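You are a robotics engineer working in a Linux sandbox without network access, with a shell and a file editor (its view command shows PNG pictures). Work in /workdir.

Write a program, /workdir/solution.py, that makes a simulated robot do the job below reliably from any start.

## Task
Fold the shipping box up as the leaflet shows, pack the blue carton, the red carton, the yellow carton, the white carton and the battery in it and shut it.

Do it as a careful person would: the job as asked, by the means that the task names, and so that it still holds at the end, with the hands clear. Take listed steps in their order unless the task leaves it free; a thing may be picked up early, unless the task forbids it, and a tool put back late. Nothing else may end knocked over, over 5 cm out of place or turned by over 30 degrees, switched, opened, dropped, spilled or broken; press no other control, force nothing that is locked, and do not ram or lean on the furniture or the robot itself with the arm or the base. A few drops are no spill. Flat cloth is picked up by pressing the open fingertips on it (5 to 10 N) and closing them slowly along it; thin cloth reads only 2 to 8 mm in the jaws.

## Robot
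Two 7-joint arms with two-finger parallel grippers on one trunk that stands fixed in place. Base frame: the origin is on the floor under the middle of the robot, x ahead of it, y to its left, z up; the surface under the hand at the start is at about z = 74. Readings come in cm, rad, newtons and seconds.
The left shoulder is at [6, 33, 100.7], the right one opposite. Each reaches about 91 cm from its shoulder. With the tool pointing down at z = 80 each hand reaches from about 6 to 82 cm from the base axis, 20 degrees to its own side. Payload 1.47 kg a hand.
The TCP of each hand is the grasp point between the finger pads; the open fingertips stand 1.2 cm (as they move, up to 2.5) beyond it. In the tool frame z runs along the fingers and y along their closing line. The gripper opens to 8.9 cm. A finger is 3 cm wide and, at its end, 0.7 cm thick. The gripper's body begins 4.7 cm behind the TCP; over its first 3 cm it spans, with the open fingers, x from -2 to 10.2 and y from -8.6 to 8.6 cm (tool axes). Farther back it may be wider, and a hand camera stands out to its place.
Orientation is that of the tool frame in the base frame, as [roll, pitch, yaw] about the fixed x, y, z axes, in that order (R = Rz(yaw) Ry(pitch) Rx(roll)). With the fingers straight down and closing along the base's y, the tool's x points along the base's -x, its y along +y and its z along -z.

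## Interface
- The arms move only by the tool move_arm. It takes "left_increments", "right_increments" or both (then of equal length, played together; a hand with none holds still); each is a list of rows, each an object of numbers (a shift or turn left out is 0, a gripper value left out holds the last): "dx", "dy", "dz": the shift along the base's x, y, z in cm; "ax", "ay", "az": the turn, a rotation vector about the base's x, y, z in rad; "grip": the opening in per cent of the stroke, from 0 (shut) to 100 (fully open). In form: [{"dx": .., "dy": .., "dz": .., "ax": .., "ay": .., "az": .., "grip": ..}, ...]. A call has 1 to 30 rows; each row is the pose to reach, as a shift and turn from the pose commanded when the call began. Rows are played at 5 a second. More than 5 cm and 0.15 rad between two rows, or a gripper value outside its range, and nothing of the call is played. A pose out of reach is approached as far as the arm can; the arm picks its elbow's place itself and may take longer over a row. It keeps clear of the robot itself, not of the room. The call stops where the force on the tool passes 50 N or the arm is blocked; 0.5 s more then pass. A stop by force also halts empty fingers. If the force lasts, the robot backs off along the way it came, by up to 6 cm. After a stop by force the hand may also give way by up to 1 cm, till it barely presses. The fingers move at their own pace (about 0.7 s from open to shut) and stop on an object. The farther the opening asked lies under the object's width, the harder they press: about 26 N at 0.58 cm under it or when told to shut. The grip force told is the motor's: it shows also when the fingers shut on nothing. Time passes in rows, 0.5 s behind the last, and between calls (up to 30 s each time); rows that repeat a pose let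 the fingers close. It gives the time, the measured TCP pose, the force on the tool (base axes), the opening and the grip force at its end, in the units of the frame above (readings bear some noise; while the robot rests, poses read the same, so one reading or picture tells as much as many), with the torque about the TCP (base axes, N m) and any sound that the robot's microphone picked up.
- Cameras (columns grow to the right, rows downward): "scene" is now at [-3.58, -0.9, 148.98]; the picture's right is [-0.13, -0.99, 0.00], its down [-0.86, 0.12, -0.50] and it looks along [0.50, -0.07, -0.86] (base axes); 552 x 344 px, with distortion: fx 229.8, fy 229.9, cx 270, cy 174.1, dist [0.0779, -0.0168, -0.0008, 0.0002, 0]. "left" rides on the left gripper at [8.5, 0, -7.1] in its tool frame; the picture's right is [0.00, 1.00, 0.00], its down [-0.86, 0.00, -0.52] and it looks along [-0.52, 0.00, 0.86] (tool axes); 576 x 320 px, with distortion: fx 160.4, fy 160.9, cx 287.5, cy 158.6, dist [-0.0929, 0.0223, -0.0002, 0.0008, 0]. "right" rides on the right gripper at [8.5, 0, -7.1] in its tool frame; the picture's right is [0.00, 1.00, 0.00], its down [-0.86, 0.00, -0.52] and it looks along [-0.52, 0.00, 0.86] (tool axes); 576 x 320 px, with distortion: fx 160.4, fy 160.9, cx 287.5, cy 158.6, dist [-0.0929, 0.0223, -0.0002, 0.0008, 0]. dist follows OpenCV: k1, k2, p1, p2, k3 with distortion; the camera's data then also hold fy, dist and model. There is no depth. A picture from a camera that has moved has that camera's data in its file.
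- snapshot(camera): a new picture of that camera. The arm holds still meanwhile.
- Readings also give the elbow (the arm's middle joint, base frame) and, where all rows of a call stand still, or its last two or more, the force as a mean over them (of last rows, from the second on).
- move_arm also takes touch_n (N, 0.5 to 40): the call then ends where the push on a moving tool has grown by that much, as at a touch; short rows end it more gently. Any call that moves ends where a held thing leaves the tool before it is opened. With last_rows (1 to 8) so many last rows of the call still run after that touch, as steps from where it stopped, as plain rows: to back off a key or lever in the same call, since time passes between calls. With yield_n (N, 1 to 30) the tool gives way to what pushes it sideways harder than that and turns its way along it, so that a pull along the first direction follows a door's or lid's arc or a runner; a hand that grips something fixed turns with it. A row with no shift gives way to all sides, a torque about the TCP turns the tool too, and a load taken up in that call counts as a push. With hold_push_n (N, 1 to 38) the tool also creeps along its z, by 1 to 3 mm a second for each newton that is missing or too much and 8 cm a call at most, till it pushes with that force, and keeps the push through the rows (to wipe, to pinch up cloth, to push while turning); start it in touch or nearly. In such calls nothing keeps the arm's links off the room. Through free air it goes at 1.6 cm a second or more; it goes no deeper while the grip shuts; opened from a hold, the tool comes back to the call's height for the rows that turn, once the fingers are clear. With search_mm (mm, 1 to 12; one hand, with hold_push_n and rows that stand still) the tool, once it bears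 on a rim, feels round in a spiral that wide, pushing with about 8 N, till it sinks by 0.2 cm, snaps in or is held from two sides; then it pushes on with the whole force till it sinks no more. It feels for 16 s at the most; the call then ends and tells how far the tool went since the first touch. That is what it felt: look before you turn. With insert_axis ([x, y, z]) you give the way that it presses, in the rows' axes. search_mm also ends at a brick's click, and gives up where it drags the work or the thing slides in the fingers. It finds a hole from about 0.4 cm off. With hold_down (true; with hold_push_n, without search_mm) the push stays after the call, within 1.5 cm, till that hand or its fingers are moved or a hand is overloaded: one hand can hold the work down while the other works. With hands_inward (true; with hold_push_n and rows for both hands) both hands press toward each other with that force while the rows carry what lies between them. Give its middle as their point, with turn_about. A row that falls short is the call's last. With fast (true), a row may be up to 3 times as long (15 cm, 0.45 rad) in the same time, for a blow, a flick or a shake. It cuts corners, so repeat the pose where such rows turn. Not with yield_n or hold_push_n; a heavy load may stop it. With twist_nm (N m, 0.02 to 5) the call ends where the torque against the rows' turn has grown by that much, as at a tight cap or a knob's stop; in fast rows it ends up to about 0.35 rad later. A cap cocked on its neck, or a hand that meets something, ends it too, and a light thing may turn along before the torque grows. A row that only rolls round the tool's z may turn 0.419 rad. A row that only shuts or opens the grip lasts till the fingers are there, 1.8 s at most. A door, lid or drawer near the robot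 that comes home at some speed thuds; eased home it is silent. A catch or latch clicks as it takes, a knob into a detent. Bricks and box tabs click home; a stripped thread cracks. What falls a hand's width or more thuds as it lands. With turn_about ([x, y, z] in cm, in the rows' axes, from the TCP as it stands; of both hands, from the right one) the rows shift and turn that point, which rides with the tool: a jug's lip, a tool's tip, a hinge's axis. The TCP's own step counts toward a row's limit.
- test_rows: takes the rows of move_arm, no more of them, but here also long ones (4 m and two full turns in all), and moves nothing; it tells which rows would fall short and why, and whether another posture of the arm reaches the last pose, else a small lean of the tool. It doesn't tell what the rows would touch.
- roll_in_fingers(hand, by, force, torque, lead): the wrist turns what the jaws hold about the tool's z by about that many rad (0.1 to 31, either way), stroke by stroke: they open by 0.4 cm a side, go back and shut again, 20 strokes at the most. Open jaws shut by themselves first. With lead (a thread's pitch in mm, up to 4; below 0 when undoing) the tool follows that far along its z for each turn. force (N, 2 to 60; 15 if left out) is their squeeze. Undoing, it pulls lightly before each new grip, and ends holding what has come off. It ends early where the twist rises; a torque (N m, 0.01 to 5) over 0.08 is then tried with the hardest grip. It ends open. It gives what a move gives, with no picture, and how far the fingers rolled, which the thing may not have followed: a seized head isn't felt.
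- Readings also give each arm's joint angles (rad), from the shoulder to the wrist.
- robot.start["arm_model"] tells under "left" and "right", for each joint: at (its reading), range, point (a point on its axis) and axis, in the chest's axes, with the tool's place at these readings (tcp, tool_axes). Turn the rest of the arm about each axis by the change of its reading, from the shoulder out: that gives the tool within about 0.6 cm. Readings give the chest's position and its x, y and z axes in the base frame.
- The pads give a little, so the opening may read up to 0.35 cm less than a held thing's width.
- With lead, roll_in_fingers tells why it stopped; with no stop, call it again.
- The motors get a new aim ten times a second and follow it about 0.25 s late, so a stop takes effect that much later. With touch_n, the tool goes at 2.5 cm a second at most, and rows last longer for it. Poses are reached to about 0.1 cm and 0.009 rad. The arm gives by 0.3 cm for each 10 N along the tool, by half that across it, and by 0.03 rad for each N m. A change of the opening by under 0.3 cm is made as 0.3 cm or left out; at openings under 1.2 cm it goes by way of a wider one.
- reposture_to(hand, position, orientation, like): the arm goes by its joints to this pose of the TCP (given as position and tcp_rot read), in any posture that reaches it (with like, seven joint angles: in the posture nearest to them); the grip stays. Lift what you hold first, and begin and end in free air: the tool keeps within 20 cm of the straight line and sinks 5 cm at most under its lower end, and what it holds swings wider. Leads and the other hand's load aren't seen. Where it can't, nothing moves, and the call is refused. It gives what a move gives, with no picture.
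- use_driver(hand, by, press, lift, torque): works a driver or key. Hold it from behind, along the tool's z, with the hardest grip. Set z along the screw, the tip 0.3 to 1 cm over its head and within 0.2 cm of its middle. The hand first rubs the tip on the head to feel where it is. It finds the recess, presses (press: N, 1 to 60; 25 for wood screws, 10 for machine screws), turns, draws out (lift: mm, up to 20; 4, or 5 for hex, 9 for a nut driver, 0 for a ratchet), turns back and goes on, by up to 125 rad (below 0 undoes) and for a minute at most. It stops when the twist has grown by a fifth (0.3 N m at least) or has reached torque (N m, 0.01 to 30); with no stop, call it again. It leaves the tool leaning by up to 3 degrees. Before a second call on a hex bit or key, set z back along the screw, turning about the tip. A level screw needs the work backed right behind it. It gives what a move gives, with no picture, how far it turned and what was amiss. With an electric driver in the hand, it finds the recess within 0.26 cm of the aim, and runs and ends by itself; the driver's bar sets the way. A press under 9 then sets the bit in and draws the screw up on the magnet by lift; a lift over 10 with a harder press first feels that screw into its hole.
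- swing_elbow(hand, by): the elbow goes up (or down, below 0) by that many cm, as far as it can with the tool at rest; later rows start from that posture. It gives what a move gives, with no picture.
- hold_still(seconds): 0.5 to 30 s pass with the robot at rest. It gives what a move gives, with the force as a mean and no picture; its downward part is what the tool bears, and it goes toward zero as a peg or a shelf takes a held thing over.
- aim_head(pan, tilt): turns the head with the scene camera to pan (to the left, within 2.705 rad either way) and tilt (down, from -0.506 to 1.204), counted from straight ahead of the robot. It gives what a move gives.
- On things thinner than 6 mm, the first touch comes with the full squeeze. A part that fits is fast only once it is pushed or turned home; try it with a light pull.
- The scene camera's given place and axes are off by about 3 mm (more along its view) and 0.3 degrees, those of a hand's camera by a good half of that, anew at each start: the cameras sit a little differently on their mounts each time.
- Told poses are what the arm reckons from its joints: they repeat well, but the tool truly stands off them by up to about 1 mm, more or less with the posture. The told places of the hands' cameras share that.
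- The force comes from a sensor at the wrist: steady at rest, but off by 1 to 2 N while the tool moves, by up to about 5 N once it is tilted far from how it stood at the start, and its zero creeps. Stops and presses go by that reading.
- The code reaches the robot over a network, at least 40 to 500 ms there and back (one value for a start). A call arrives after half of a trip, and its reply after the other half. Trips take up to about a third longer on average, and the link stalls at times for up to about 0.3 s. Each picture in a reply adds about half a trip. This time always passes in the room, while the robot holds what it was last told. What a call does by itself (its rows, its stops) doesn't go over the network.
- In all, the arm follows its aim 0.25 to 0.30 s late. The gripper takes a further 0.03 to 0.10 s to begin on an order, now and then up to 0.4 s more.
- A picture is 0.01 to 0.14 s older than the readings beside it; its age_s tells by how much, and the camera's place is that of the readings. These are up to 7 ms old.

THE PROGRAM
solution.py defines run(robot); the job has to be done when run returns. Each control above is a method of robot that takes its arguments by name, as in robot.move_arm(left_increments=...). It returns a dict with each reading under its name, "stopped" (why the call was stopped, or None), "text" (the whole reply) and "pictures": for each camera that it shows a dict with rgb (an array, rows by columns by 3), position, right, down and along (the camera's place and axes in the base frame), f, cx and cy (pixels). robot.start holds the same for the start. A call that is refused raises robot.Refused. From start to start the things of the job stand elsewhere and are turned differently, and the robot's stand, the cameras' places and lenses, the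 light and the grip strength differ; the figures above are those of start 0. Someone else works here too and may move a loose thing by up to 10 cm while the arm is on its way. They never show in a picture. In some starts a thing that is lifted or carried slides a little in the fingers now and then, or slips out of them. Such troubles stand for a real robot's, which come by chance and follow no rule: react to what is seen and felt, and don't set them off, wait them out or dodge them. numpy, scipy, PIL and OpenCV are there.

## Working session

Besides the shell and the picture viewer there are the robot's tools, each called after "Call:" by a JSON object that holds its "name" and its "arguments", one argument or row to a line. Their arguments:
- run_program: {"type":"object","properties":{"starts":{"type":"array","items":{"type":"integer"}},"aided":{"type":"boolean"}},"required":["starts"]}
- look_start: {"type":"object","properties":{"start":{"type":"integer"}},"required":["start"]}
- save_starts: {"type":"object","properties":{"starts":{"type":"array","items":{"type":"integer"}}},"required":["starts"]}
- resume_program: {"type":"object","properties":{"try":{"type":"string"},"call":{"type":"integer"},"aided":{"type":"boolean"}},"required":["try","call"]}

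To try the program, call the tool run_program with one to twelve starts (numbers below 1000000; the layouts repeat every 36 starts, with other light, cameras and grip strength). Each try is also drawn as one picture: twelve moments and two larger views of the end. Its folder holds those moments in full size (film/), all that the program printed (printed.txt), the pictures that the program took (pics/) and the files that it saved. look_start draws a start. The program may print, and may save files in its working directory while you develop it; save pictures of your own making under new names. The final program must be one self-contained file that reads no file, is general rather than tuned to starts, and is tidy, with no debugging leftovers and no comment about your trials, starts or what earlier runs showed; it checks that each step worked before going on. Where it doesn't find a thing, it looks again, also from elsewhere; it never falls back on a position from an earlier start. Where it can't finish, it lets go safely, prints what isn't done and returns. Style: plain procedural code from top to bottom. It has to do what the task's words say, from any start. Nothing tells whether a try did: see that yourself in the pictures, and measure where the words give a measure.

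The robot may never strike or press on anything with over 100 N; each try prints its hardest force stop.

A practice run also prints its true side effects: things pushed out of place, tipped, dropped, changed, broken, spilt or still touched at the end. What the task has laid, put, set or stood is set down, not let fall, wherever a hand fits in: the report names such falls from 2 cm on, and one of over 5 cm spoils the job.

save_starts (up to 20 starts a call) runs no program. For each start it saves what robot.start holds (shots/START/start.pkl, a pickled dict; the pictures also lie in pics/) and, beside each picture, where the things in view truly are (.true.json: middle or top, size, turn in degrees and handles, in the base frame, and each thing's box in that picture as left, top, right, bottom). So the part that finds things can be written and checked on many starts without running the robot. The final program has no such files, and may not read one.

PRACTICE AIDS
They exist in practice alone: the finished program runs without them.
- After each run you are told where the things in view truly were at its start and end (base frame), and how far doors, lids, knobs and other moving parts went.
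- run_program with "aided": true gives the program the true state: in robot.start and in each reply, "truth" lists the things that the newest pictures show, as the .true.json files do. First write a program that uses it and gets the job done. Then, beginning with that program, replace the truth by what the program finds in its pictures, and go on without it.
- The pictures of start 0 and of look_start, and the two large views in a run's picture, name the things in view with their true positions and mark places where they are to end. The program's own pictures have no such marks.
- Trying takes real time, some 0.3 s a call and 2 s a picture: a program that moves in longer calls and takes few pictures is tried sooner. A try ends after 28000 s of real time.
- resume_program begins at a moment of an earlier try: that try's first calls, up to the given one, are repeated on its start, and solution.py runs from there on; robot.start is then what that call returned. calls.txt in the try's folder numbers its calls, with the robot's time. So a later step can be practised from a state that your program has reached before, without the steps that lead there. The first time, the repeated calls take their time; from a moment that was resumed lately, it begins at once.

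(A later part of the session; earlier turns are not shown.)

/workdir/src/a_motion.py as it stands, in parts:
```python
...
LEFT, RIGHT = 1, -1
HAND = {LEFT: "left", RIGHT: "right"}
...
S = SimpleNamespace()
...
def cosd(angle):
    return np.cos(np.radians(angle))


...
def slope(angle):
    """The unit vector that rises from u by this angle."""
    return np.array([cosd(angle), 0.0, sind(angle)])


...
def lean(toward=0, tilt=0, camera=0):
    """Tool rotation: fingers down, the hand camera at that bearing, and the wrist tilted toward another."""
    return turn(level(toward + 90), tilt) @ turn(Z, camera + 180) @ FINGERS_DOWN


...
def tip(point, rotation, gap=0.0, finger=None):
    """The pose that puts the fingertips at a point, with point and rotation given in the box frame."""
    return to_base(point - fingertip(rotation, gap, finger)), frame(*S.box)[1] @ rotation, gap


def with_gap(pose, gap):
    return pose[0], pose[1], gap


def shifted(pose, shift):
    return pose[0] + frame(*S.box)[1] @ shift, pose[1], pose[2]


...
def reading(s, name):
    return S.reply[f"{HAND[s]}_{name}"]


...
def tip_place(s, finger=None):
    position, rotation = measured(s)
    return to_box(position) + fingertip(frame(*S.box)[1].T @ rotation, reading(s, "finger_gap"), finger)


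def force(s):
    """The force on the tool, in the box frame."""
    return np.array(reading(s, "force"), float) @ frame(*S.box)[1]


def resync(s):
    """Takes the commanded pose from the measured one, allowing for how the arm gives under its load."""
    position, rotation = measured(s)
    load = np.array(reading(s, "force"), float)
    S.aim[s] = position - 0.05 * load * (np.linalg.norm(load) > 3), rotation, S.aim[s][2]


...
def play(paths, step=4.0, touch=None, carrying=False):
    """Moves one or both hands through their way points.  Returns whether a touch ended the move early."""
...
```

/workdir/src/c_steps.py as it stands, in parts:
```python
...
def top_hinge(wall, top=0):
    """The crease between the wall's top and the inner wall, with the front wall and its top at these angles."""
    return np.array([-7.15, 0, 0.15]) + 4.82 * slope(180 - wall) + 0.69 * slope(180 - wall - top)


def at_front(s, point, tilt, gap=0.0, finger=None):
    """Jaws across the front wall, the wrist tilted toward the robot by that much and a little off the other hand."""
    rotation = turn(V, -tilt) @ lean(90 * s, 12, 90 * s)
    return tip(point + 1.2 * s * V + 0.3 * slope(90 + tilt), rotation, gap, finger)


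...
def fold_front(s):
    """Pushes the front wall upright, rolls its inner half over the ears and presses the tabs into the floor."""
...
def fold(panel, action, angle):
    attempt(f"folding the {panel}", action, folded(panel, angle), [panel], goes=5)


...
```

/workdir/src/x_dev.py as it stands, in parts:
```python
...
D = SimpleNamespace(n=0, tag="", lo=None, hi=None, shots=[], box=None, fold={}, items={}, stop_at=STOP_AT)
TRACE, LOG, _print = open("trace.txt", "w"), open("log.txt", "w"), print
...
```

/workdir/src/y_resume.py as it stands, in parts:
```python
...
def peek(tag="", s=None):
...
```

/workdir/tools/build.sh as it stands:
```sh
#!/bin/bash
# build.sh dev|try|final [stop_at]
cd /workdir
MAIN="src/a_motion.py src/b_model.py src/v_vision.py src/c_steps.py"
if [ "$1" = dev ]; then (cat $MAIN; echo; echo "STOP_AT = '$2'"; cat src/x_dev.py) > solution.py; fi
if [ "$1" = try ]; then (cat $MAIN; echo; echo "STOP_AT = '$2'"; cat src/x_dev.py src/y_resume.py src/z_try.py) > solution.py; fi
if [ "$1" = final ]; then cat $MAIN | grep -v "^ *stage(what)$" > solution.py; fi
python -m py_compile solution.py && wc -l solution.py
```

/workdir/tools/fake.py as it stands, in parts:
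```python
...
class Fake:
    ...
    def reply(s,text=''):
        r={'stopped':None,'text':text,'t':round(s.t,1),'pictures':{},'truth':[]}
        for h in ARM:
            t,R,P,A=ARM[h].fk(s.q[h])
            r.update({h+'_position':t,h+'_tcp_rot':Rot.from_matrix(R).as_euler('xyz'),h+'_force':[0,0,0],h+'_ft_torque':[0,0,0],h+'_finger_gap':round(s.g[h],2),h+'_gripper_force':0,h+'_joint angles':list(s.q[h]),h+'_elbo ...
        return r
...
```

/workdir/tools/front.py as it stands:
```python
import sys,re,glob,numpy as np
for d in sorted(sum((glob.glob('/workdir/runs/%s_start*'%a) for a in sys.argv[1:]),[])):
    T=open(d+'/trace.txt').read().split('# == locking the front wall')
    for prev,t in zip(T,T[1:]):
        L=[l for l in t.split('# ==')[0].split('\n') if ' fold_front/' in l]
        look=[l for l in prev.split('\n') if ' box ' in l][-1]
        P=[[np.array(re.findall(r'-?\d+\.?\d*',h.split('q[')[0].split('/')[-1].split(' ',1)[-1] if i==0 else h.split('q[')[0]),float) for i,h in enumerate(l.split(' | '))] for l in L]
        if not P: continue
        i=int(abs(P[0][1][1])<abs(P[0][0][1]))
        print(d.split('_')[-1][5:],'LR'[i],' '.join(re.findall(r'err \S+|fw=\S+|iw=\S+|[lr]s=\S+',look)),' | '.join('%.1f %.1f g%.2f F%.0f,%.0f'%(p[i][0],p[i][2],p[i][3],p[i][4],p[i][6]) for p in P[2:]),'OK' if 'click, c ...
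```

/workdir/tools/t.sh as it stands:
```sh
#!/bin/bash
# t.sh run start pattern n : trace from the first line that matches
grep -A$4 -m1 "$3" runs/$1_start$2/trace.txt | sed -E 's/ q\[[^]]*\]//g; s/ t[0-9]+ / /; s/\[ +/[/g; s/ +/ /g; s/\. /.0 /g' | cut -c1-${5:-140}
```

```bash
cd /workdir; grep -A16 -m1 "== raising the front" runs/063_start2/log.txt | cut -c1-180;  tools/t.sh 063 2 "== locking the front" 24 130; python tools/front.py 063
```

```text
== raising the front wall  (call 93, t=206)
   L12 box 40.5 -0.9 28 err -0.01 0.05 0.0 ls=76 lfe=102(98) rs=76
   L13 box 40.6 -0.7 28 err -0.01 0.06 0.2 ls=90 lfe=102(98) rs=76 bat:0.9/39
   L14 box 40.7 -0.8 28 err -0.03 -0.02 0.2 fw=40 iw=25 ls=92 lfe=102(98) rs=76 bat:0.9/39
      q r4:2.4..3.0
== locking the front wall  (call 115, t=253)
   NOTE c121 seat_tabs: stopped in row 16 (left hand): the force on the tool passed its limit at 50 N (the readings are from after the stop)
locking the front wall: stopped in row 16 (left hand): the force on the tool passed its limit at 50 N (the readings are from after the stop); the commanded pose is now the measured
   L15 box 43.2 -4.7 38 err -0.02 0.11 0.2 fw=55(52) wt=3(36) iw=102(71) ls=81 lfe=102 rs=77
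      q l4:2.4..3.0
== locking the front wall  (call 128, t=288)
   L16 box 43.2 -4.6 38 err 0.07 -0.03 0.3 fw=54 wt=3(36) iw=99(71) ls=91 lfe=102(89) rs=81
locking the front wall: the inner wall is not down against the front wall
   L17 box 43.1 -4.6 38 err -0.03 0.06 -0.1 fw=24(21) wt=6(36) iw=99(71) ls=79 lfe=102 rs=79
== locking the front wall  (call 146, t=334)
   L18 box 43.2 -4.5 38 err -0.04 0.05 -0.1 fw=22 wt=6(36) iw=101(70) ls=91 lfe=102(89) rs=80 bat:1.1/44
locking the front wall: the inner wall is not down against the front wall
# == locking the front wall (call 115, t=253)
c116 fold_front/1092 [2.3 9.0 0.9] g0.33 F[0.4 0.6 7.9] | [-3.7 -1.2 6.9] g0.00 F[-2.5 -0.6 3.9]
c117 fold_front/1093 [2.3 9.0 0.9] g0.33 F[0.8 0.8 8.6] | [-6.2 -1.2 6.7] g5.37 F[-0.4 0.7 3.0 ]
c118 fold_front/1095 [2.3 9.0 0.9] g0.33 F[0.9 0.3 7.5] | [-5.8 -1.2 4.3] g3.96 F[0.0 1.3 4.0 ]
c119 fold_front/1095 [2.3 9.0 0.9] g0.33 F[1.2 0.3 7.8] | [-6.2 -1.2 3.6] g2.43 F[-0.7 -0.3 22.1]
c120 fold_front/1099 [2.3 9.0 0.9] g0.33 F[1.3 -0.1 6.7] | [-6.8 -1.3 2.9] g1.08 F[-6.5 -0.7 13.4]
# NOTE c121 seat_tabs: stopped in row 16 (left hand): the force on the tool passed its limit at 50 N (the readings are from after 
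c121 seat_tabs/1113 [-6.6 6.5 5.5] g0.03 F[1.3 0.3 3.4] | [-6.5 -1.3 2.7] g0.93 F[-1.0 -0.5 -0.3]
# locking the front wall: stopped in row 16 (left hand): the force on the tool passed its limit at 50 N (the readings are from aft
c122 back_off/1549 [-6.7 11.7 12.9] g0.00 F[-0.4 -0.0 0.4] | [-6.6 -1.3 2.7] g0.93 F[-0.2 0.5 -0.5]
c123 back_off/1549 [-6.7 11.7 12.8] g0.00 F[-0.5 0.3 0.0 ] | [-6.6 -3.2 11.6] g2.97 F[0.2 0.4 -0.5]
c124 park/259 [10.9 18.1 17.1] g0.00 F[-0.5 0.3 -0.2] | [-9.1 -18.9 17.0 ] g0.00 F[0.0 0.4 -0.2]
c125 recover/1532 [10.8 18.0 17.0 ] g0.00 F[-0.3 0.3 -0.1] | [-9.0 -19.0 17.] g0.00 F[-0.3 0.5 -0.5]
# L15 box 43.2 -4.7 38 err -0.02 0.11 0.2 fw=55(52) wt=3(36) iw=102(71) ls=81 lfe=102 rs=77
# q l4:2.4..3.0
# == locking the front wall (call 128, t=288)
c129 hold_side/836 [2.3 9.7 6.1] g4.65 F[-0.6 -0.0 0.5] | [-11.8 -12.6 17.0 ] g0.00 F[-0.3 0.6 -0.3]
c130 hold_side/837 [2.5 9.8 3.5] g4.65 F[-0.2 0.4 0.0 ] | [-11.7 -12.6 17.0 ] g0.00 F[-0.1 0.3 0.0 ]
c131 hold_side/839 [2.5 9.2 0.8] g0.27 F[-0.1 3.5 8.2] | [-11.7 -12.5 17.0 ] g0.00 F[-0.3 0.3 -0.4]
# L16 box 43.2 -4.6 38 err 0.07 -0.03 0.3 fw=54 wt=3(36) iw=99(71) ls=91 lfe=102(89) rs=81
c134 fold_front/1092 [2.5 9.1 0.8] g0.27 F[0.3 2.7 7.2] | [-3.7 -1.2 6.6] g0.00 F[-0.1 0.1 -0.3]
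c135 fold_front/1093 [2.5 9.0 0.8] g0.33 F[0.4 2.5 7.3] | [-6.4 -1.3 6.5] g5.28 F[0.8 0.4 0.1]
c136 fold_front/1095 [2.5 9.0 0.8] g0.33 F[0.4 2.1 6.8] | [-5.9 -1.2 4.1] g3.93 F[0.7 -0.3 1.6]
c137 fold_front/1095 [2.4 9.0 0.8] g0.33 F[0.3 2.0 6.6] | [-6.7 -1.2 2.7] g1.56 F[1.2 0.9 2.1]
c138 fold_front/1099 [2.4 9.0 0.8] g0.33 F[0.3 1.8 6.6] | [-6.8 -1.3 2.3] g0.00 F[0.5 0.6 1.4]
10 L err 0.03 fw=40 iw=24 ls=77 rs=91 -5.8 4.4 g3.91 F-0,4 | -6.2 3.8 g2.52 F1,18 | -6.5 3.3 g1.60 F-7,20 | -6.7 2.9 g0.92 F-5,14 OK
11 R err 0.18 fw=40 iw=26 ls=91 rs=79 -5.9 4.2 g3.84 F0,3 | -6.3 3.5 g2.40 F2,12 | -6.8 3.0 g1.28 F-6,15 | -6.8 2.7 g0.95 F-3,9 OK
16 L err 0.06 fw=38 iw=29 ls=75 rs=91 -5.3 5.3 g3.92 F2,12 | -6.1 4.9 g2.32 F-7,28 <<<
16 L err -0.06 fw=49 iw=60 ls=78 rs=81 -6.2 5.0 g3.92 F-6,14 | -7.0 4.9 g2.08 F-16,30 <<<
16 L err -0.01 fw=39 iw=75 ls=77 rs=81 -6.0 4.1 g3.92 F-0,0 | -6.8 2.7 g1.59 F-0,2 | -6.8 2.3 g0.00 F-0,0 <<<
16 L err -0.00 fw=36 iw=74 ls=77 rs=80 -6.0 4.1 g3.69 F-0,0 | -6.8 2.7 g1.56 F-0,2 | -6.8 2.3 g0.00 F-1,0 <<<
17 L err 0.06 fw=39 iw=26 ls=78 rs=92 -5.9 4.3 g3.77 F1,4 | -6.2 3.7 g2.60 F0,20 | -6.8 2.8 g1.17 F-7,13 | -6.7 2.6 g0.91 F-2,7 OK
2 R err -0.03 fw=40 iw=25 ls=92 rs=76 -5.8 4.3 g3.96 F0,4 | -6.2 3.6 g2.43 F-1,22 | -6.8 2.9 g1.08 F-6,13 <<<
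2 R err -0.02 fw=55(52) iw=102(71) ls=81 rs=77 -5.9 4.1 g3.93 F1,2 | -6.7 2.7 g1.56 F1,2 | -6.8 2.3 g0.00 F0,1 <<<
2 R err -0.03 fw=24(21) iw=99(71) ls=79 rs=79 -6.0 4.1 g3.87 F0,1 | -6.8 2.7 g1.53 F1,2 | -6.8 2.3 g0.00 F-0,1 <<<
2 R err -0.07 fw=22(18) iw=99(71) ls=80 rs=78 -6.0 4.1 g3.69 F0,0 | -6.8 2.7 g1.53 F2,2 | -6.8 2.3 g0.00 F0,1 <<<
25 L err 0.03 fw=40 iw=27 ls=76 rs=91 -5.9 4.3 g3.76 F0,4 | -6.2 3.8 g2.48 F-1,17 | -6.7 3.1 g1.28 F-8,18 | -6.7 2.9 g0.92 F-6,13 OK
32 R err 0.01 fw=40 iw=22 ls=93 rs=76 -5.6 4.5 g3.80 F-0,3 | -6.1 3.7 g2.47 F5,20 | -6.8 2.9 g1.03 F-5,18 OK
33 R err -0.12 fw=41 iw=24 ls=91 rs=76 -5.9 4.2 g3.88 F0,4 | -6.1 3.8 g2.28 F2,18 | -6.5 3.3 g1.40 F-5,20 | -6.6 3.1 g0.92 F-6,17 OK
34 L err 0.06 fw=40 iw=24 ls=75 rs=91 -5.9 4.2 g3.81 F-1,1 | -6.1 3.7 g2.59 F2,15 | -6.7 2.9 g1.33 F-6,16 | -6.7 2.7 g0.93 F-4,12 OK
35 L err -0.05 fw=40 iw=20 ls=76 rs=92 -5.8 4.3 g3.85 F0,4 | -6.0 3.8 g2.45 F3,16 | -6.5 3.2 g1.22 F-4,16 | -6.6 2.9 g0.94 F-5,14 OK
4 L err 0.01 fw=40 iw=26 ls=78 rs=92 -5.8 4.3 g3.80 F1,4 | -6.1 3.8 g2.60 F3,20 | -6.4 3.2 g1.77 F-3,17 | -6.7 2.7 g0.92 F-4,11 OK
7 R err 0.03 fw=39 iw=20 ls=92 rs=80 -5.8 4.2 g3.76 F1,3 | -6.3 3.6 g2.44 F-0,14 | -6.8 3.0 g1.23 F-8,16 | -6.7 2.8 g0.92 F-4,11 OK
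```

```bash
cd /workdir; for s in 10 11 17 32 34 7; do grep "seat_tabs" runs/063_start$s/trace.txt | sed -E 's/ q\[[^]]*\]//g; s/ t[0-9]+ / /; s/\[ +/[/g; s/ +/ /g; s/\. /.0 /g; s/seat_tabs//' | cut -c1-120 | head -7; echo; done
```

```text
c125 /1113 [-6.6 1.1 2.9] g0.92 F[-2.5 0.1 11.9] | [-6.6 -6.5 5.5] g0.00 F[-3.9 -6.3 19.0 ]
c126 /1116 [-6.6 1.1 2.9] g0.92 F[-1.4 1.1 10.4] | [-6.6 -6.5 5.5] g0.00 F[-6.6 -9.2 26.8]
c127 /1116 [-6.6 1.2 2.8] g0.92 F[-0.8 0.6 10.0 ] | [-6.6 -6.5 5.4] g0.00 F[-7.8 -10.8 33.5]
c128 /1116 [-6.6 1.2 2.8] g0.92 F[0.3 0.5 8.2] | [-6.5 -6.4 5.4] g0.00 F[-7.4 -11.3 36.9]
# NOTE c129 : heard: click, click
c129 /1116 [-6.6 1.2 2.7] g0.95 F[1.9 0.6 5.6] | [-6.4 -6.4 5.2] g0.00 F[-8.2 -12.4 40.0 ]
c130 /1119 [-6.5 1.2 2.6] g0.95 F[-6.0 3.4 20.4] | [-6.4 -6.4 5.2] g0.00 F[-6.4 -11.3 39.0 ]

c121 /1113 [-6.6 6.4 5.5] g0.00 F[-5.8 3.5 17.8] | [-6.8 -1.1 2.7] g0.92 F[-1.9 -0.2 7.5]
c122 /1116 [-6.5 6.4 5.3] g0.00 F[-7.4 4.8 23.3] | [-6.7 -1.1 2.6] g0.95 F[0.4 1.0 3.7]
# NOTE c123 : heard: click, click
c123 /1116 [-6.5 6.4 5.3] g0.00 F[-8.4 5.8 29.0 ] | [-6.7 -1.1 2.5] g0.95 F[2.0 1.5 2.5]
c124 /1119 [-6.5 6.4 5.2] g0.00 F[-6.5 4.8 26.7] | [-6.7 -1.1 2.4] g0.95 F[-4.7 -3.0 16.9]
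c125 /1120 [-6.4 6.4 5.2] g0.00 F[-6.4 4.6 26.4] | [-6.8 -1.2 10.2] g3.08 F[0.5 -0.2 -0.3]
c126 /1121 [-6.6 6.4 9.0 ] g0.00 F[0.3 -1.1 -0.9] | [-6.8 -1.3 10.1] g3.08 F[0.6 -0.2 -0.4]

c122 /1113 [-6.7 1.1 2.6] g0.91 F[-1.2 0.0 5.9] | [-6.6 -6.5 5.4] g0.00 F[-2.9 -6.1 17.5]
c123 /1116 [-6.7 1.1 2.5] g0.91 F[0.7 -0.0 3.6] | [-6.5 -6.5 5.3] g0.00 F[-4.5 -8.5 26.7]
# NOTE c124 : heard: click, click
c124 /1116 [-6.7 1.2 2.4] g0.96 F[3.0 -0.1 1.6] | [-6.4 -6.5 5.2] g0.00 F[-3.7 -8.8 30.1]
c125 /1119 [-6.7 1.2 2.3] g0.96 F[-5.6 1.6 19.5] | [-6.4 -6.5 5.2] g0.00 F[-2.1 -7.4 27.5]
c126 /1120 [-6.8 1.2 10.3] g3.07 F[0.3 0.1 -0.6] | [-6.4 -6.5 5.1] g0.00 F[-2.2 -7.4 27.5]
c127 /1121 [-6.8 1.2 10.2] g3.07 F[0.6 -0.2 -0.5] | [-6.6 -6.6 8.9] g0.00 F[1.6 0.3 -1.5]

c123 /1113 [-6.6 6.4 5.5] g0.00 F[-3.5 7.6 19.9] | [-6.8 -1.2 2.8] g0.91 F[-4.1 -0.1 15.3]
c124 /1116 [-6.5 6.4 5.3] g0.00 F[-3.2 9.0 24.7] | [-6.7 -1.2 2.6] g0.95 F[-0.8 0.0 9.6]
# NOTE c125 : heard: click, click
c125 /1116 [-6.5 6.4 5.3] g0.00 F[-4.4 11.6 32.6] | [-6.7 -1.2 2.6] g0.95 F[-0.2 -0.4 9.1]
c126 /1119 [-6.4 6.3 5.2] g0.00 F[-2.6 9.9 29.5] | [-6.7 -1.3 2.5] g0.95 F[-8.4 -2.9 27.2]
c127 /1120 [-6.4 6.3 5.2] g0.00 F[-2.5 8.4 29.1] | [-6.9 -1.3 10.2] g3.08 F[0.1 -0.3 -0.1]
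c128 /1121 [-6.6 6.5 9.0 ] g0.00 F[-0.4 -0.2 -0.6] | [-6.9 -1.3 10.1] g3.08 F[0.1 -0.1 -0.2]

c122 /1113 [-6.7 1.2 2.7] g0.93 F[-3.1 0.9 10.2] | [-6.6 -6.4 5.5] g0.00 F[-0.8 -6.8 17.9]
c123 /1116 [-6.7 1.3 2.7] g0.93 F[-2.8 -0.1 9.5] | [-6.6 -6.4 5.5] g0.00 F[-0.5 -9.8 26.0 ]
c124 /1116 [-6.7 1.3 2.6] g0.96 F[-1.4 0.3 6.4] | [-6.6 -6.4 5.4] g0.00 F[-0.2 -10.2 29.2]
# NOTE c125 : heard: click, click
c125 /1116 [-6.7 1.3 2.5] g0.96 F[-0.4 0.7 4.3] | [-6.5 -6.4 5.3] g0.00 F[0.1 -11.7 32.8]
c126 /1119 [-6.7 1.3 2.4] g0.96 F[-8.1 1.1 21.6] | [-6.5 -6.4 5.2] g0.00 F[1.0 -10.2 30.7]
c127 /1120 [-6.8 1.2 10.3] g3.07 F[-0.9 0.0 -0.3] | [-6.5 -6.3 5.2] g0.00 F[0.9 -10.5 30.8]

c120 /1113 [-6.6 6.5 5.5] g0.00 F[-7.1 8.3 22.3] | [-6.6 -1.2 2.7] g0.92 F[-1.8 -0.2 9.0 ]
c121 /1116 [-6.6 6.5 5.4] g0.00 F[-7.6 10.4 32.1] | [-6.6 -1.2 2.7] g0.92 F[-0.6 -0.5 7.7]
c122 /1116 [-6.5 6.5 5.3] g0.00 F[-7.4 10.4 34.4] | [-6.6 -1.2 2.6] g0.97 F[1.8 0.0 4.2]
# NOTE c123 : heard: click, click
c123 /1116 [-6.5 6.4 5.2] g0.00 F[-8.7 12.1 40.2] | [-6.6 -1.2 2.5] g0.97 F[2.1 -0.3 3.9]
c124 /1119 [-6.5 6.4 5.2] g0.00 F[-7.0 11.0 38.] | [-6.5 -1.2 2.5] g0.97 F[-6.1 -2.1 18.3]
c125 /1120 [-6.4 6.4 5.2] g0.00 F[-6.5 10.8 37.4] | [-6.7 -1.2 10.2] g3.08 F[-0.0 0.1 0.2]
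```

```bash
cd /workdir; cat > src/z_try.py <<'E'


def seat_tabs(s):
    other, pinch = -s, S.aim[s]
    peek("pinched", s)
    rotation = lean(90 * other, 35)
    opened = with_gap(S.aim[other], 3.1)
    S.holder = None
    play({other: [opened, shifted(opened, 8 * Z)]})
    peek("let go", s)
    play({other: [tip((-3, 8.5 * other, 10), rotation)] + [tip((-6.6, 6.5 * other, z), rotation) for z in (8, 6.5)]})
    for z in (5.8, 5.3, 4.9, 4.6, 4.3):
        play({other: tip((-6.6, 6.5 * other, z), rotation)})
        peek("z%.1f" % z, other)
        _print("    ", tip_place(s), force(s), reading(s, "finger_gap"), S.clicks)
        if np.linalg.norm(force(other)) > 30:
            break
    P = [p[0] for p in D.shots]
    cv2.imwrite("peek.png", np.vstack([cv2.resize(list(p.values())[0]["rgb"], (1152, 640))[..., ::-1] for p in P[1:]]))


def trial():
    for h in HAND:
        resync(h)
    fold_front(RIGHT)
E
python - <<'E'
import re
s=open('/workdir/src/z_try.py').read()
s=s.replace("    for h in HAND:\n        resync(h)\n","")
open('/workdir/src/z_try.py','w').write(s)
E
tools/res.sh 063_start2 115
```

```text
1800 solution.py
```

Call:
{"name": "resume_program", "arguments": {
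  "try": "063_start2",
  "call": 115,
  "aided": true
}}

```text
start 2: the program ran to its end; ended at 288 s after 25 calls; force stops 0; side effects: order box front is still touched; order box roll is still touched; order box inner is still touched; picture: runs/064_start2/film.png
truly, at the start (base frame, cm): shipping box middle [40.9, -1.1, 74.1], turned -62.0 degrees; carton middle [32.0, -26.2, 75.0], turned -22.0 degrees; shipping box inside top [41.0, -1.1, 74.3], turned -62.0 degrees; carton middle [44.6, 21.4, 75.0], turned 92.0 degrees; carton middle [69.6, -11.1, 74.9], turned -23.0 degrees; carton middle [59.2, 27.4, 75.0], turned 130.0 degrees; battery middle [31.7, 31.3, 74.8], turned 120.0 degrees; polish bottle middle [39.2, 37.0, 78.4], turned -90.0 degrees; oil bottle middle [39.2, 43.5, 77.8], turned -90.0 degrees; duster middle [54.8, 41.1, 76.0], its own corners [[48.4, 48.3, 76.8], [53.5, 40.3, 74.1], [51.9, 35.9, 75.9], [60.0, 49.0, 74.1]], 26% lying open; lube bottle middle [39.2, 49.5, 77.0], turned -90.0 degrees; pick tin middle [32.2, 40.5, 75.4], turned -90.0 degrees; shipping box left lid wing middle [52.6, 17.0, 74.1], turned to 0.0 degrees (shut 90.0, open 0.0); shipping box right side middle [46.3, -11.4, 74.1], turned to 0.0 degrees (shut 90.0, open 0.0); shipping box right back ear middle [54.7, -6.9, 74.1], turned to 0.0 degrees (shut 90.0, open 0.0); fret eraser middle [32.2, 48.5, 75.5], turned 0.0 degrees
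truly, at the end (base frame, cm): shipping box middle [41.0, -0.7, 74.2], turned -62.0 degrees; carton middle [32.0, -26.2, 75.0], turned -22.0 degrees; shipping box inside top [41.1, -0.7, 74.3], turned -62.0 degrees; carton middle [69.6, -11.1, 74.9], turned -23.0 degrees; carton middle [59.2, 27.4, 75.0], turned 130.0 degrees; shipping box wall top middle [35.0, -4.0, 79.1], turned to 63.3 degrees (shut 90.0, open 0.0); shipping box inner wall middle [35.2, -3.9, 76.9], turned to 116.4 degrees (shut 90.0, open 0.0); shipping box front wall middle [34.7, -4.1, 76.6], turned to 90.4 degrees (shut 90.0, open 0.0); shipping box right front ear middle [38.0, -9.5, 76.6], turned to 89.8 degrees (shut 90.0, open 0.0); shipping box left side middle [36.6, 7.3, 76.6], turned to 91.3 degrees (shut 90.0, open 0.0); shipping box right side middle [45.3, -8.9, 76.6], turned to 88.1 degrees (shut 90.0, open 0.0); shipping box left back ear middle [45.0, 11.8, 76.6], turned to -0.1 degrees (shut 90.0, open 0.0); shipping box back wall middle [49.4, 3.8, 74.2], turned to -0.4 degrees (shut 90.0, open 0.0); shipping box right back ear middle [53.7, -4.4, 76.6], turned to -1.1 degrees (shut 90.0, open 0.0); shipping box lid middle [57.4, 8.1, 74.2], turned to 0.0 degrees (shut 90.0, open 0.0); shipping box left lid wing middle [52.6, 17.5, 74.2], turned to 0.8 degrees (shut 90.0, open 0.0)
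truly, parts that move: shipping box left lid wing turns from 90 (shut) to 0 (open) degrees: 0 at the start, 0 to 0.9 on the way, 0.8 at the end; shipping box right side turns from 90 (shut) to 0 (open) degrees: 0 at the start, 0 to 135.4 on the way, 88.1 at the end; shipping box right back ear turns from 90 (shut) to 0 (open) degrees: 0 at the start, -2 to 0.1 on the way, -1.1 at the end; shipping box left back ear turns from 90 (shut) to 0 (open) degrees: 0 at the start, -0.2 to 0.1 on the way, -0.1 at the end; shipping box left side turns from 90 (shut) to 0 (open) degrees: 0 at the start, 0 to 134 on the way, 91.3 at the end; shipping box back wall turns from 90 (shut) to 0 (open) degrees: -0 at the start, -0.5 to 2.5 on the way, -0.4 at the end; shipping box lid turns from 90 (shut) to 0 (open) degrees: -0 at the start, -0.1 to 7.1 on the way, 0 at the end; shipping box left front ear turns from 90 (shut) to 0 (open) degrees: -0 at the start, -0 to 167.9 on the way, 90 at the end
pinched fw91 wt57 iw122 s91/88 e90/90 d[-0.  -0.1 -0.2] [-6.8 -1.2  2.9] g1.05 [-7.6 -0.6 15.3]
let go fw90 wt59 iw120 s91/88 e90/90 d[ 0.3 -0.   0.8] [-6.6 -1.2  2.8] g0.93 [-3.  -1.2 11.5]
z5.8 fw90 wt60 iw120 s91/88 enan/90 d[ 0.3 -0.   0.8] [-6.6  6.5  5.8] g0.00 [-0.2  0.1 -0.1]
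     [-6.6 -1.2  2.7] [-0.2  0.7  6.7] 0.93 0
z5.3 fw90 wt60 iw119 s91/88 enan/90 d[ 0.3 -0.  -0.2] [-6.6  6.5  5.5] g0.00 [-0.9  3.9  9.4]
     [-6.6 -1.2  2.7] [-0.6 -0.3  7.6] 0.93 0
z4.9 fw90 wt63 iw117 s91/88 enan/90 d[ 0.3 -0.1 -0.2] [-6.5  6.5  5.5] g0.00 [-2.  12.3 27.6]
     [-6.6 -1.2  2.6] [0.8 0.7 6.3] 0.93 0
```

```bash
cd /workdir; cat > src/z_try.py <<'E'


def seat_tabs(s):
    other = -s
    def pinch(tilt, gap=0.0):
        return with_gap(at_front(s, np.array([-7.3, 0, 1.9]), tilt, 0.96 + max(0, tilt) / 30, -U), gap)
    def show(tag):
        peek(tag, other)
        _print("    ", tip_place(s), force(s), reading(s, "finger_gap"), S.clicks)
    rotation = lean(90 * other, 35)
    opened = with_gap(S.aim[other], 3.1)
    S.holder = None
    play({other: [opened, shifted(opened, 8 * Z), tip((-3, 8.5 * other, 10), rotation)] + [tip((-6.6, 6.5 * other, z), rotation) for z in (8, 6.5, 5.8, 5.3)]})
    for k in range(3):
        for _ in range(6):
            lack = 38 - np.linalg.norm(force(other))
            if lack < 3 or S.clicks >= 2:
                break
            play({other: shifted(S.aim[other], -min(0.4, lack / 50) * Z)}, step=0.2)
        show("pressed")
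        if S.clicks >= 2:
            break
        play({s: [pinch(tilt) for tilt in (-3, -6, -9, -9)]})
        show("sheared")
        play({s: [pinch(tilt) for tilt in (-5, 0, 0)]})
        show("back")


def trial():
    fold_front(RIGHT)
E
tools/res.sh 063_start2 115
```

```text
1807 solution.py
```

Call:
{"name": "resume_program", "arguments": {
  "try": "063_start2",
  "call": 115,
  "aided": true
}}

```text
start 2: the program ran to its end; ended at 307 s after 44 calls; force stops 0; side effects: order box front is still touched; order box roll is still touched; order box inner is still touched; picture: runs/065_start2/film.png
truly, at the start (base frame, cm): shipping box middle [40.9, -1.1, 74.1], turned -62.0 degrees; carton middle [32.0, -26.2, 75.0], turned -22.0 degrees; shipping box inside top [41.0, -1.1, 74.3], turned -62.0 degrees; carton middle [44.6, 21.4, 75.0], turned 92.0 degrees; carton middle [69.6, -11.1, 74.9], turned -23.0 degrees; carton middle [59.2, 27.4, 75.0], turned 130.0 degrees; battery middle [31.7, 31.3, 74.8], turned 120.0 degrees; polish bottle middle [39.2, 37.0, 78.4], turned -90.0 degrees; oil bottle middle [39.2, 43.5, 77.8], turned -90.0 degrees; duster middle [54.8, 41.1, 76.0], its own corners [[48.4, 48.3, 76.8], [53.5, 40.3, 74.1], [51.9, 35.9, 75.9], [60.0, 49.0, 74.1]], 26% lying open; lube bottle middle [39.2, 49.5, 77.0], turned -90.0 degrees; pick tin middle [32.2, 40.5, 75.4], turned -90.0 degrees; shipping box left lid wing middle [52.6, 17.0, 74.1], turned to 0.0 degrees (shut 90.0, open 0.0); shipping box right side middle [46.3, -11.4, 74.1], turned to 0.0 degrees (shut 90.0, open 0.0); shipping box right back ear middle [54.7, -6.9, 74.1], turned to 0.0 degrees (shut 90.0, open 0.0); fret eraser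 middle [32.2, 48.5, 75.5], turned 0.0 degrees
truly, at the end (base frame, cm): shipping box middle [41.0, -1.0, 74.2], turned -62.0 degrees; carton middle [32.0, -26.2, 75.0], turned -22.0 degrees; shipping box inside top [41.2, -0.9, 74.4], turned -62.0 degrees; carton middle [69.6, -11.1, 74.9], turned -23.0 degrees; carton middle [59.2, 27.4, 75.0], turned 130.0 degrees; battery middle [31.7, 31.3, 74.8], turned 120.0 degrees; shipping box wall top middle [35.0, -4.2, 78.9], turned to 89.9 degrees (shut 90.0, open 0.0); shipping box inner wall middle [35.3, -4.1, 76.6], turned to 90.7 degrees (shut 90.0, open 0.0); shipping box front wall middle [34.7, -4.4, 76.6], turned to 90.0 degrees (shut 90.0, open 0.0); shipping box right front ear middle [37.9, -9.7, 76.6], turned to 89.6 degrees (shut 90.0, open 0.0); shipping box left side middle [36.7, 7.0, 76.6], turned to 91.1 degrees (shut 90.0, open 0.0); shipping box right side middle [45.3, -9.1, 76.6], turned to 89.3 degrees (shut 90.0, open 0.0); shipping box left back ear middle [45.1, 11.5, 76.7], turned to -0.1 degrees (shut 90.0, open 0.0); shipping box back wall middle [49.5, 3.5, 74.3], turned to -0.8 degrees (shut 90.0, open 0.0); shipping box right back ear middle [53.7, -4.7, 76.7], turned to -1.1 degrees (shut 90.0, open 0.0); shipping box lid middle [57.5, 7.7, 74.2], turned to 0.0 degrees (shut 90.0, open 0.0)
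truly, parts that move: shipping box left lid wing turns from 90 (shut) to 0 (open) degrees: 0 at the start, 0 to 0.9 on the way, 0.8 at the end; shipping box right side turns from 90 (shut) to 0 (open) degrees: 0 at the start, 0 to 89.3 on the way, 89.3 at the end; shipping box right back ear turns from 90 (shut) to 0 (open) degrees: 0 at the start, -1.1 to 0 on the way, -1.1 at the end; shipping box left side turns from 90 (shut) to 0 (open) degrees: 91.2 at the start, 91.1 to 91.4 on the way, 91.1 at the end; shipping box left back ear turns from 90 (shut) to 0 (open) degrees: -0.1 at the start, -0.1 to -0.1 on the way, -0.1 at the end; shipping box left front ear turns from 90 (shut) to 0 (open) degrees: 98.4 at the start, 89.9 to 109.5 on the way, 89.9 at the end; shipping box back wall turns from 90 (shut) to 0 (open) degrees: 0.1 at the start, -0.8 to 0.1 on the way, -0.8 at the end; shipping box front wall turns from 90 (shut) to 0 (open) degrees: 41.7 at the start, 41.7 to 91.3 on the way, 90 at the end
pressed fw90 wt64 iw116 s91/88 e90/90 d[ 0.2 -0.1 -0.2] [-6.6  6.4  5.5] g0.00 [-2.9 15.3 35.3]
     [-6.6 -1.2  2.6] [-0.3 -1.2  7. ] 0.93 0
sheared fw90 wt77 iw104 s91/89 enan/90 d[ 0.3 -0.1 -0.2] [-6.5  6.4  5.3] g0.00 [ 0.7  7.3 21.4]
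     [-6.7 -1.3  2.5] [-7.3 -2.8 10.4] 1.23 0
back fw90 wt77 iw103 s91/89 enan/90 d[ 0.3 -0.1 -0.2] [-6.6  6.4  5.3] g0.00 [-0.9  8.1 22.6]
     [-6.6 -1.3  2.5] [ 1.1 -2.   3.1] 0.96 0
pressed fw90 wt80 iw101 s91/89 enan/90 d[ 0.3 -0.1 -0.2] [-6.5  6.3  5.3] g0.00 [-2.  13.2 36.3]
     [-6.6 -1.3  2.5] [ 1.9 -2.5  2.6] 0.96 0
sheared fw90 wt87 iw94 s91/89 enan/90 d[ 0.2 -0.2 -0.2] [-6.4  6.3  5.3] g0.00 [ 0.1 10.3 31.3]
     [-6.7 -1.4  2.4] [-5.2 -3.1  7. ] 1.23 0
back fw90 wt87 iw94 s91/89 enan/90 d[ 0.2 -0.2 -0.2] [-6.6  6.3  5.2] g0.00 [-1.  10.6 31.4]
     [-6.6 -1.4  2.4] [ 2.5 -3.7  0.4] 0.96 0
pressed fw90 wt87 iw94 s91/89 enan/90 d[ 0.2 -0.2 -0.2] [-6.6  6.2  5.2] g0.00 [-0.4 12.6 36.5]
     [-6.6 -1.4  2.3] [ 1.3 -4.5  1.5] 0.96 0
sheared fw90 wt90 iw91 s91/89 enan/90 d[ 0.2 -0.3 -0.2] [-6.5  6.2  5.2] g0.00 [ 1.3 10.  32.7]
     [-6.8 -1.5  2.3] [-5.4 -4.1  5.5] 1.23 0
back fw90 wt90 iw91 s91/89 enan/90 d[ 0.2 -0.3 -0.2] [-6.6  6.2  5.2] g0.00 [-0.5 10.3 33.8]
     [-6.6 -1.4  2.3] [ 2.2 -4.7 -0.1] 0.96 0
```

```bash
cd /workdir; cat runs/065_start2/log.txt | cut -c1-150; grep -c . runs/065_start2/calls.txt; tail -32 runs/065_start2/calls.txt | cut -c1-150 | grep -v snapshot; grep -n "click" runs/063_start2/*.txt | head
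```

```text
159
128 283.6 s move_arm
132 286.9 s move_arm
136 289.8 s move_arm
140 293.1 s move_arm
144 296.3 s move_arm
148 299.0 s move_arm
152 302.3 s move_arm
156 305.4 s move_arm
```

View /workdir/runs/065_start2/film.png

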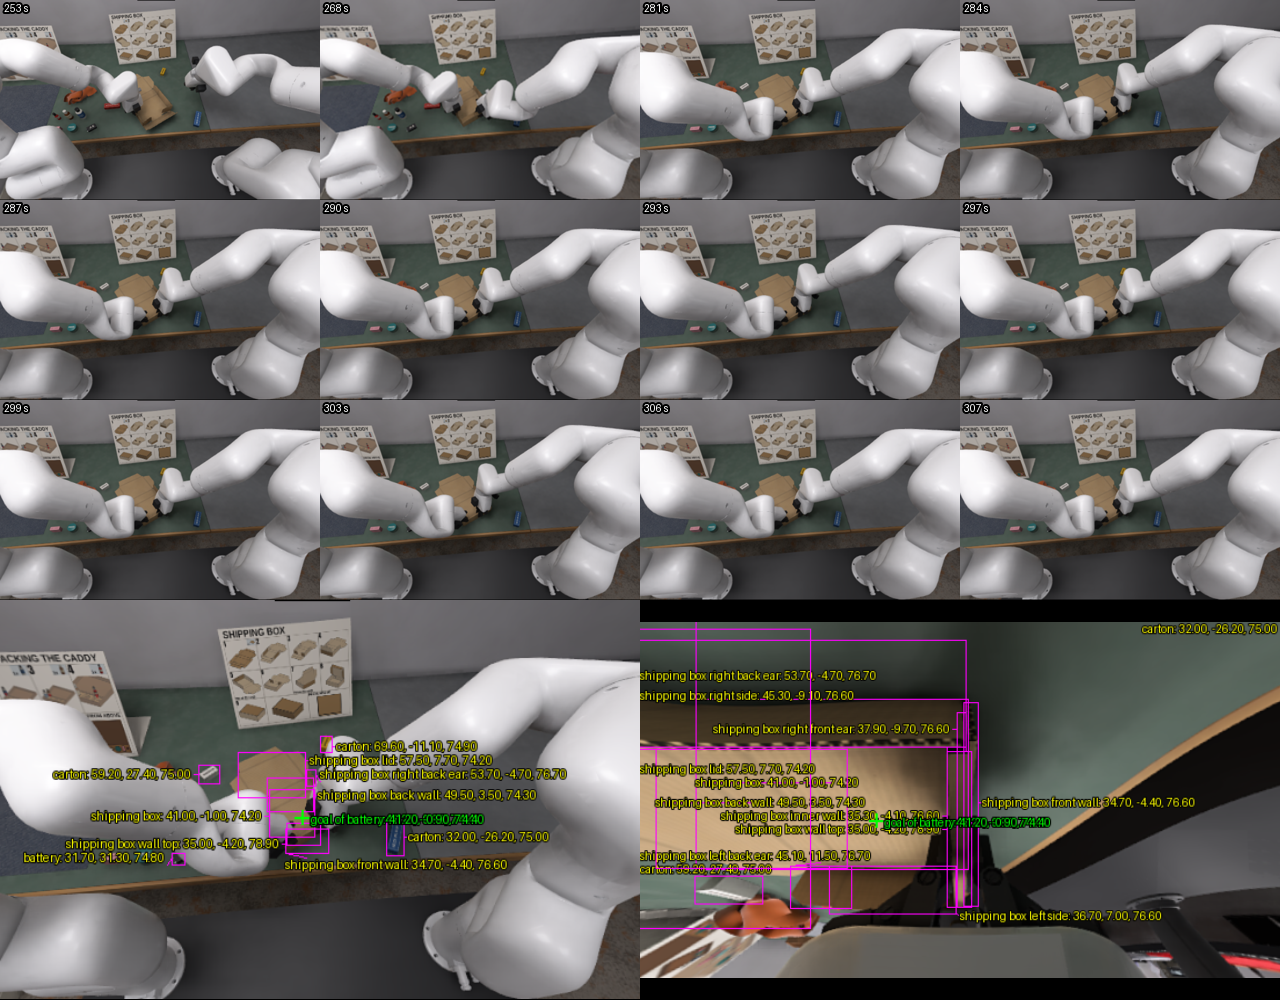

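```bash
cd /workdir; cat > src/z_try.py <<'E'


def seat_tabs(s):
    other = -s
    def pinch(tilt, gap=0.0):
        return with_gap(at_front(s, np.array([-7.3, 0, 1.9]), tilt, 0.96 + max(0, tilt) / 30, -U), gap)
    def show(tag):
        _print(tag, tip_place(s), force(s), reading(s, "finger_gap"), tip_place(other), force(other), S.clicks, [l for l in S.reply["text"].splitlines() if "heard" in l])
    rotation = lean(90 * other, 35)
    opened = with_gap(S.aim[other], 3.1)
    S.holder = None
    play({other: [opened, shifted(opened, 8 * Z), tip((-3, 8.5 * other, 10), rotation)] + [tip((-6.6, 6.5 * other, z), rotation) for z in (8, 6.5, 5.8, 5.3)]})
    for k in range(3):
        for _ in range(6):
            lack = 38 - np.linalg.norm(force(other))
            if lack < 3 or S.clicks >= 2:
                break
            play({other: shifted(S.aim[other], -min(0.4, lack / 50) * Z)}, step=0.2)
        show("pressed")
        if S.clicks >= 2:
            break
        play({s: [pinch(tilt) for tilt in (-3, -6, -9, -9, -5, 0, 0)]})
        show("sheared")
    pinch = S.aim[s]
    play({s: shifted(pinch, -0.8 * Z)}, step=0.2)
    show("down")
    play({s: [with_gap(shifted(pinch, -0.5 * Z), 1.3)] * 2 + [with_gap(pinch, 3.1), with_gap(shifted(pinch, 8 * Z), 3.1)]})
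    show("open")
    play({other: [tip((-6.6, 6.5 * other, z), rotation) for z in (4.8, 5.6, 9)]})
    show("off")
    peek("end")


def trial():
    fold_front(RIGHT)
E
tools/res.sh 063_start2 115
```

```text
1812 solution.py
```

Call:
{"name": "resume_program", "arguments": {
  "try": "063_start2",
  "call": 115,
  "aided": true
}}

```text
start 2: the program ran to its end; ended at 292 s after 17 calls; force stops 0; side effects: none; picture: runs/066_start2/film.png
truly, at the start (base frame, cm): shipping box middle [40.9, -1.1, 74.1], turned -62.0 degrees; carton middle [32.0, -26.2, 75.0], turned -22.0 degrees; shipping box inside top [41.0, -1.1, 74.3], turned -62.0 degrees; carton middle [44.6, 21.4, 75.0], turned 92.0 degrees; carton middle [69.6, -11.1, 74.9], turned -23.0 degrees; carton middle [59.2, 27.4, 75.0], turned 130.0 degrees; battery middle [31.7, 31.3, 74.8], turned 120.0 degrees; polish bottle middle [39.2, 37.0, 78.4], turned -90.0 degrees; oil bottle middle [39.2, 43.5, 77.8], turned -90.0 degrees; duster middle [54.8, 41.1, 76.0], its own corners [[48.4, 48.3, 76.8], [53.5, 40.3, 74.1], [51.9, 35.9, 75.9], [60.0, 49.0, 74.1]], 26% lying open; lube bottle middle [39.2, 49.5, 77.0], turned -90.0 degrees; pick tin middle [32.2, 40.5, 75.4], turned -90.0 degrees; shipping box left lid wing middle [52.6, 17.0, 74.1], turned to 0.0 degrees (shut 90.0, open 0.0); shipping box right side middle [46.3, -11.4, 74.1], turned to 0.0 degrees (shut 90.0, open 0.0); shipping box right back ear middle [54.7, -6.9, 74.1], turned to 0.0 degrees (shut 90.0, open 0.0); fret eraser middle [32.2, 48.5, 75.5], turned 0.0 degrees
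truly, at the end (base frame, cm): shipping box middle [40.9, -0.8, 74.2], turned -62.0 degrees; carton middle [32.0, -26.2, 75.0], turned -22.0 degrees; shipping box inside top [41.1, -0.7, 74.3], turned -62.0 degrees; carton middle [44.6, 21.4, 75.0], turned 92.0 degrees; carton middle [69.6, -11.1, 74.9], turned -23.0 degrees; carton middle [59.2, 27.4, 75.0], turned 130.0 degrees; battery middle [31.7, 31.3, 74.8], turned 120.0 degrees; shipping box wall top middle [34.9, -4.0, 79.0], turned to 86.4 degrees (shut 90.0, open 0.0); shipping box inner wall middle [35.2, -3.9, 76.6], turned to 92.8 degrees (shut 90.0, open 0.0); shipping box front wall middle [34.6, -4.2, 76.6], turned to 89.4 degrees (shut 90.0, open 0.0); shipping box left side middle [36.6, 7.2, 76.6], turned to 91.1 degrees (shut 90.0, open 0.0); shipping box right side middle [45.3, -8.9, 76.6], turned to 89.1 degrees (shut 90.0, open 0.0); shipping box left back ear middle [45.0, 11.7, 76.6], turned to -0.1 degrees (shut 90.0, open 0.0); shipping box right back ear middle [53.7, -4.4, 76.6], turned to -1.1 degrees (shut 90.0, open 0.0); shipping box back wall middle [49.3, 3.7, 74.2], turned to -0.1 degrees (shut 90.0, open 0.0); shipping box left lid wing middle [52.6, 17.4, 74.2], turned to 0.8 degrees (shut 90.0, open 0.0)
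truly, parts that move: shipping box left lid wing turns from 90 (shut) to 0 (open) degrees: 0 at the start, 0 to 0.9 on the way, 0.8 at the end; shipping box right side turns from 90 (shut) to 0 (open) degrees: 0 at the start, 0 to 89.1 on the way, 89.1 at the end; shipping box right back ear turns from 90 (shut) to 0 (open) degrees: 0 at the start, -1.1 to 0 on the way, -1.1 at the end; shipping box left side turns from 90 (shut) to 0 (open) degrees: 91.2 at the start, 91 to 91.3 on the way, 91.1 at the end; shipping box left back ear turns from 90 (shut) to 0 (open) degrees: -0.1 at the start, -0.1 to -0.1 on the way, -0.1 at the end; shipping box left front ear turns from 90 (shut) to 0 (open) degrees: 98.4 at the start, 89.6 to 109.5 on the way, 89.6 at the end; shipping box back wall turns from 90 (shut) to 0 (open) degrees: 0.1 at the start, -0.9 to 0.1 on the way, -0.1 at the end; shipping box front wall turns from 90 (shut) to 0 (open) degrees: 41.7 at the start, 41.7 to 91.3 on the way, 89.4 at the end
pressed [-6.6 -1.2  2.7] [-1.1 -0.9  8.9] 0.93 [-6.6  6.4  5.5] [-1.4 13.6 33.4] 0 []
sheared [-6.6 -1.2  2.6] [-0.6 -0.5  6.5] 0.96 [-6.5  6.4  5.4] [-0.1  9.2 25.4] 0 []
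pressed [-6.6 -1.3  2.5] [-0.2 -1.2  5.2] 0.96 [-6.5  6.4  5.3] [-0.9 14.8 36.6] 0 []
sheared [-6.6 -1.3  2.4] [ 1.9 -2.2  2.8] 0.96 [-6.5  6.3  5.2] [-0.2 12.8 32.8] 2 ['heard: click, click']
pressed [-6.6 -1.3  2.4] [ 1.9 -2.2  2.8] 0.96 [-6.5  6.3  5.2] [-0.2 12.8 32.8] 2 ['heard: click, click']
down [-6.6 -1.3  2.4] [-7.4 -3.9 22. ] 0.96 [-6.5  6.3  5.3] [ 0.8 10.4 29.7] 2 []
open [-6.9 -1.2 10.3] [ 0.2  0.4 -0.4] 3.15 [-6.5  6.3  5.3] [ 0.8  9.7 29.5] 2 []
off [-6.8 -1.2 10.3] [-0.1  0.2 -0.4] 3.15 [-6.6  6.5  9. ] [-0.6  0.2 -0.4] 2 []
end fw89 wt86 iw93 s91/89 e90/90 d[ 0.2 -0.1 -0.2]
```

```bash
cd /workdir; python tools/front.py 059 | grep -A1 "<<<" | cut -c1-60; cat > src/z_try.py <<'E'


def trial():
    s = LEFT
    def on_inner_wall(wall, bend, tilt, off=0.0):
        angle = wall + bend - 90
        return (top_hinge(wall, np.interp(bend, [45, 95, 130, 165], [10, 50, 50, 20])) + 3.2 * slope(90 - angle)
                + (0.15 + off + max(0, 0.7 * cosd(angle + tilt))) * slope(180 - angle))

    def push(wall, bend, off=0.0):
        tilt = np.interp(bend, [50, 80], [18, 4])
        return at_front(s, on_inner_wall(wall, bend, tilt, off), tilt)

    def roll(bend):
        tilt = np.interp(bend, [125, 160], [4, 17])
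        point = on_inner_wall(np.interp(bend, [80, 100, 140, 165], [89, 87, 87, 89]), bend, tilt)
        behind = np.interp(bend, [105, 120, 145, 165], [-9, -7.9, -7.8, -7.5])
        return at_front(s, point, tilt, (point[0] - behind) / cosd(tilt), U)
    start = min(S.fold["front wall"], 88), min(S.fold["wall top"] + S.fold["inner wall"], 80)
    peek("start", s)
    way = np.r_[np.linspace(start, (89, max(45, start[1])), 9), np.linspace((89, max(45, start[1])), (89, 80), 6)[1:]]
    play({s: [shifted(push(*start, 2), 6 * Z), push(*start, 2)] + [push(*angles) for angles in way]})
    peek("pushed", s)
    play({s: roll(80)}, step=0.3)
    peek("open", s)
    for bends in ((85, 90, 95), (100, 105), (110, 115), (120, 125)):
        play({s: [roll(bend) for bend in bends]})
        peek("%d" % bends[-1], s)
    P = [p[0] for p in D.shots]
    cv2.imwrite("peek.png", np.vstack([cv2.resize(list(p.values())[0]["rgb"], (864, 480))[..., ::-1] for p in P[1:]]))
E
tools/res.sh 063_start16 125
```

```text
10 L err 0.01 fw=40 iw=19 ls=79 rs=91 -6.1 4.0 g3.71 F-2,1 |
10 L err 0.09 fw=48 iw=17 ls=79 rs=79 -5.2 5.1 g3.88 F2,14 |
--
17 L err 0.04 fw=40 iw=22 ls=78 rs=92 -6.0 4.1 g3.93 F-1,0 |
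17 L err -0.02 fw=46 iw=23 ls=79 rs=79 -5.2 5.0 g4.00 F5,12 
2 R err -0.03 fw=39 iw=23 ls=92 rs=62 -5.7 4.5 g4.11 F-0,7 |
2 R err -0.04 fw=52 iw=42 ls=82 rs=78 -5.2 5.2 g4.05 F4,14 |
--
35 L err -0.06 fw=39 iw=23 ls=79 rs=92 -6.0 4.1 g3.92 F-2,0 
35 L err -0.08 fw=50 iw=14 ls=78 rs=81 -5.7 4.3 g3.74 F0,3 |
1807 solution.py
```

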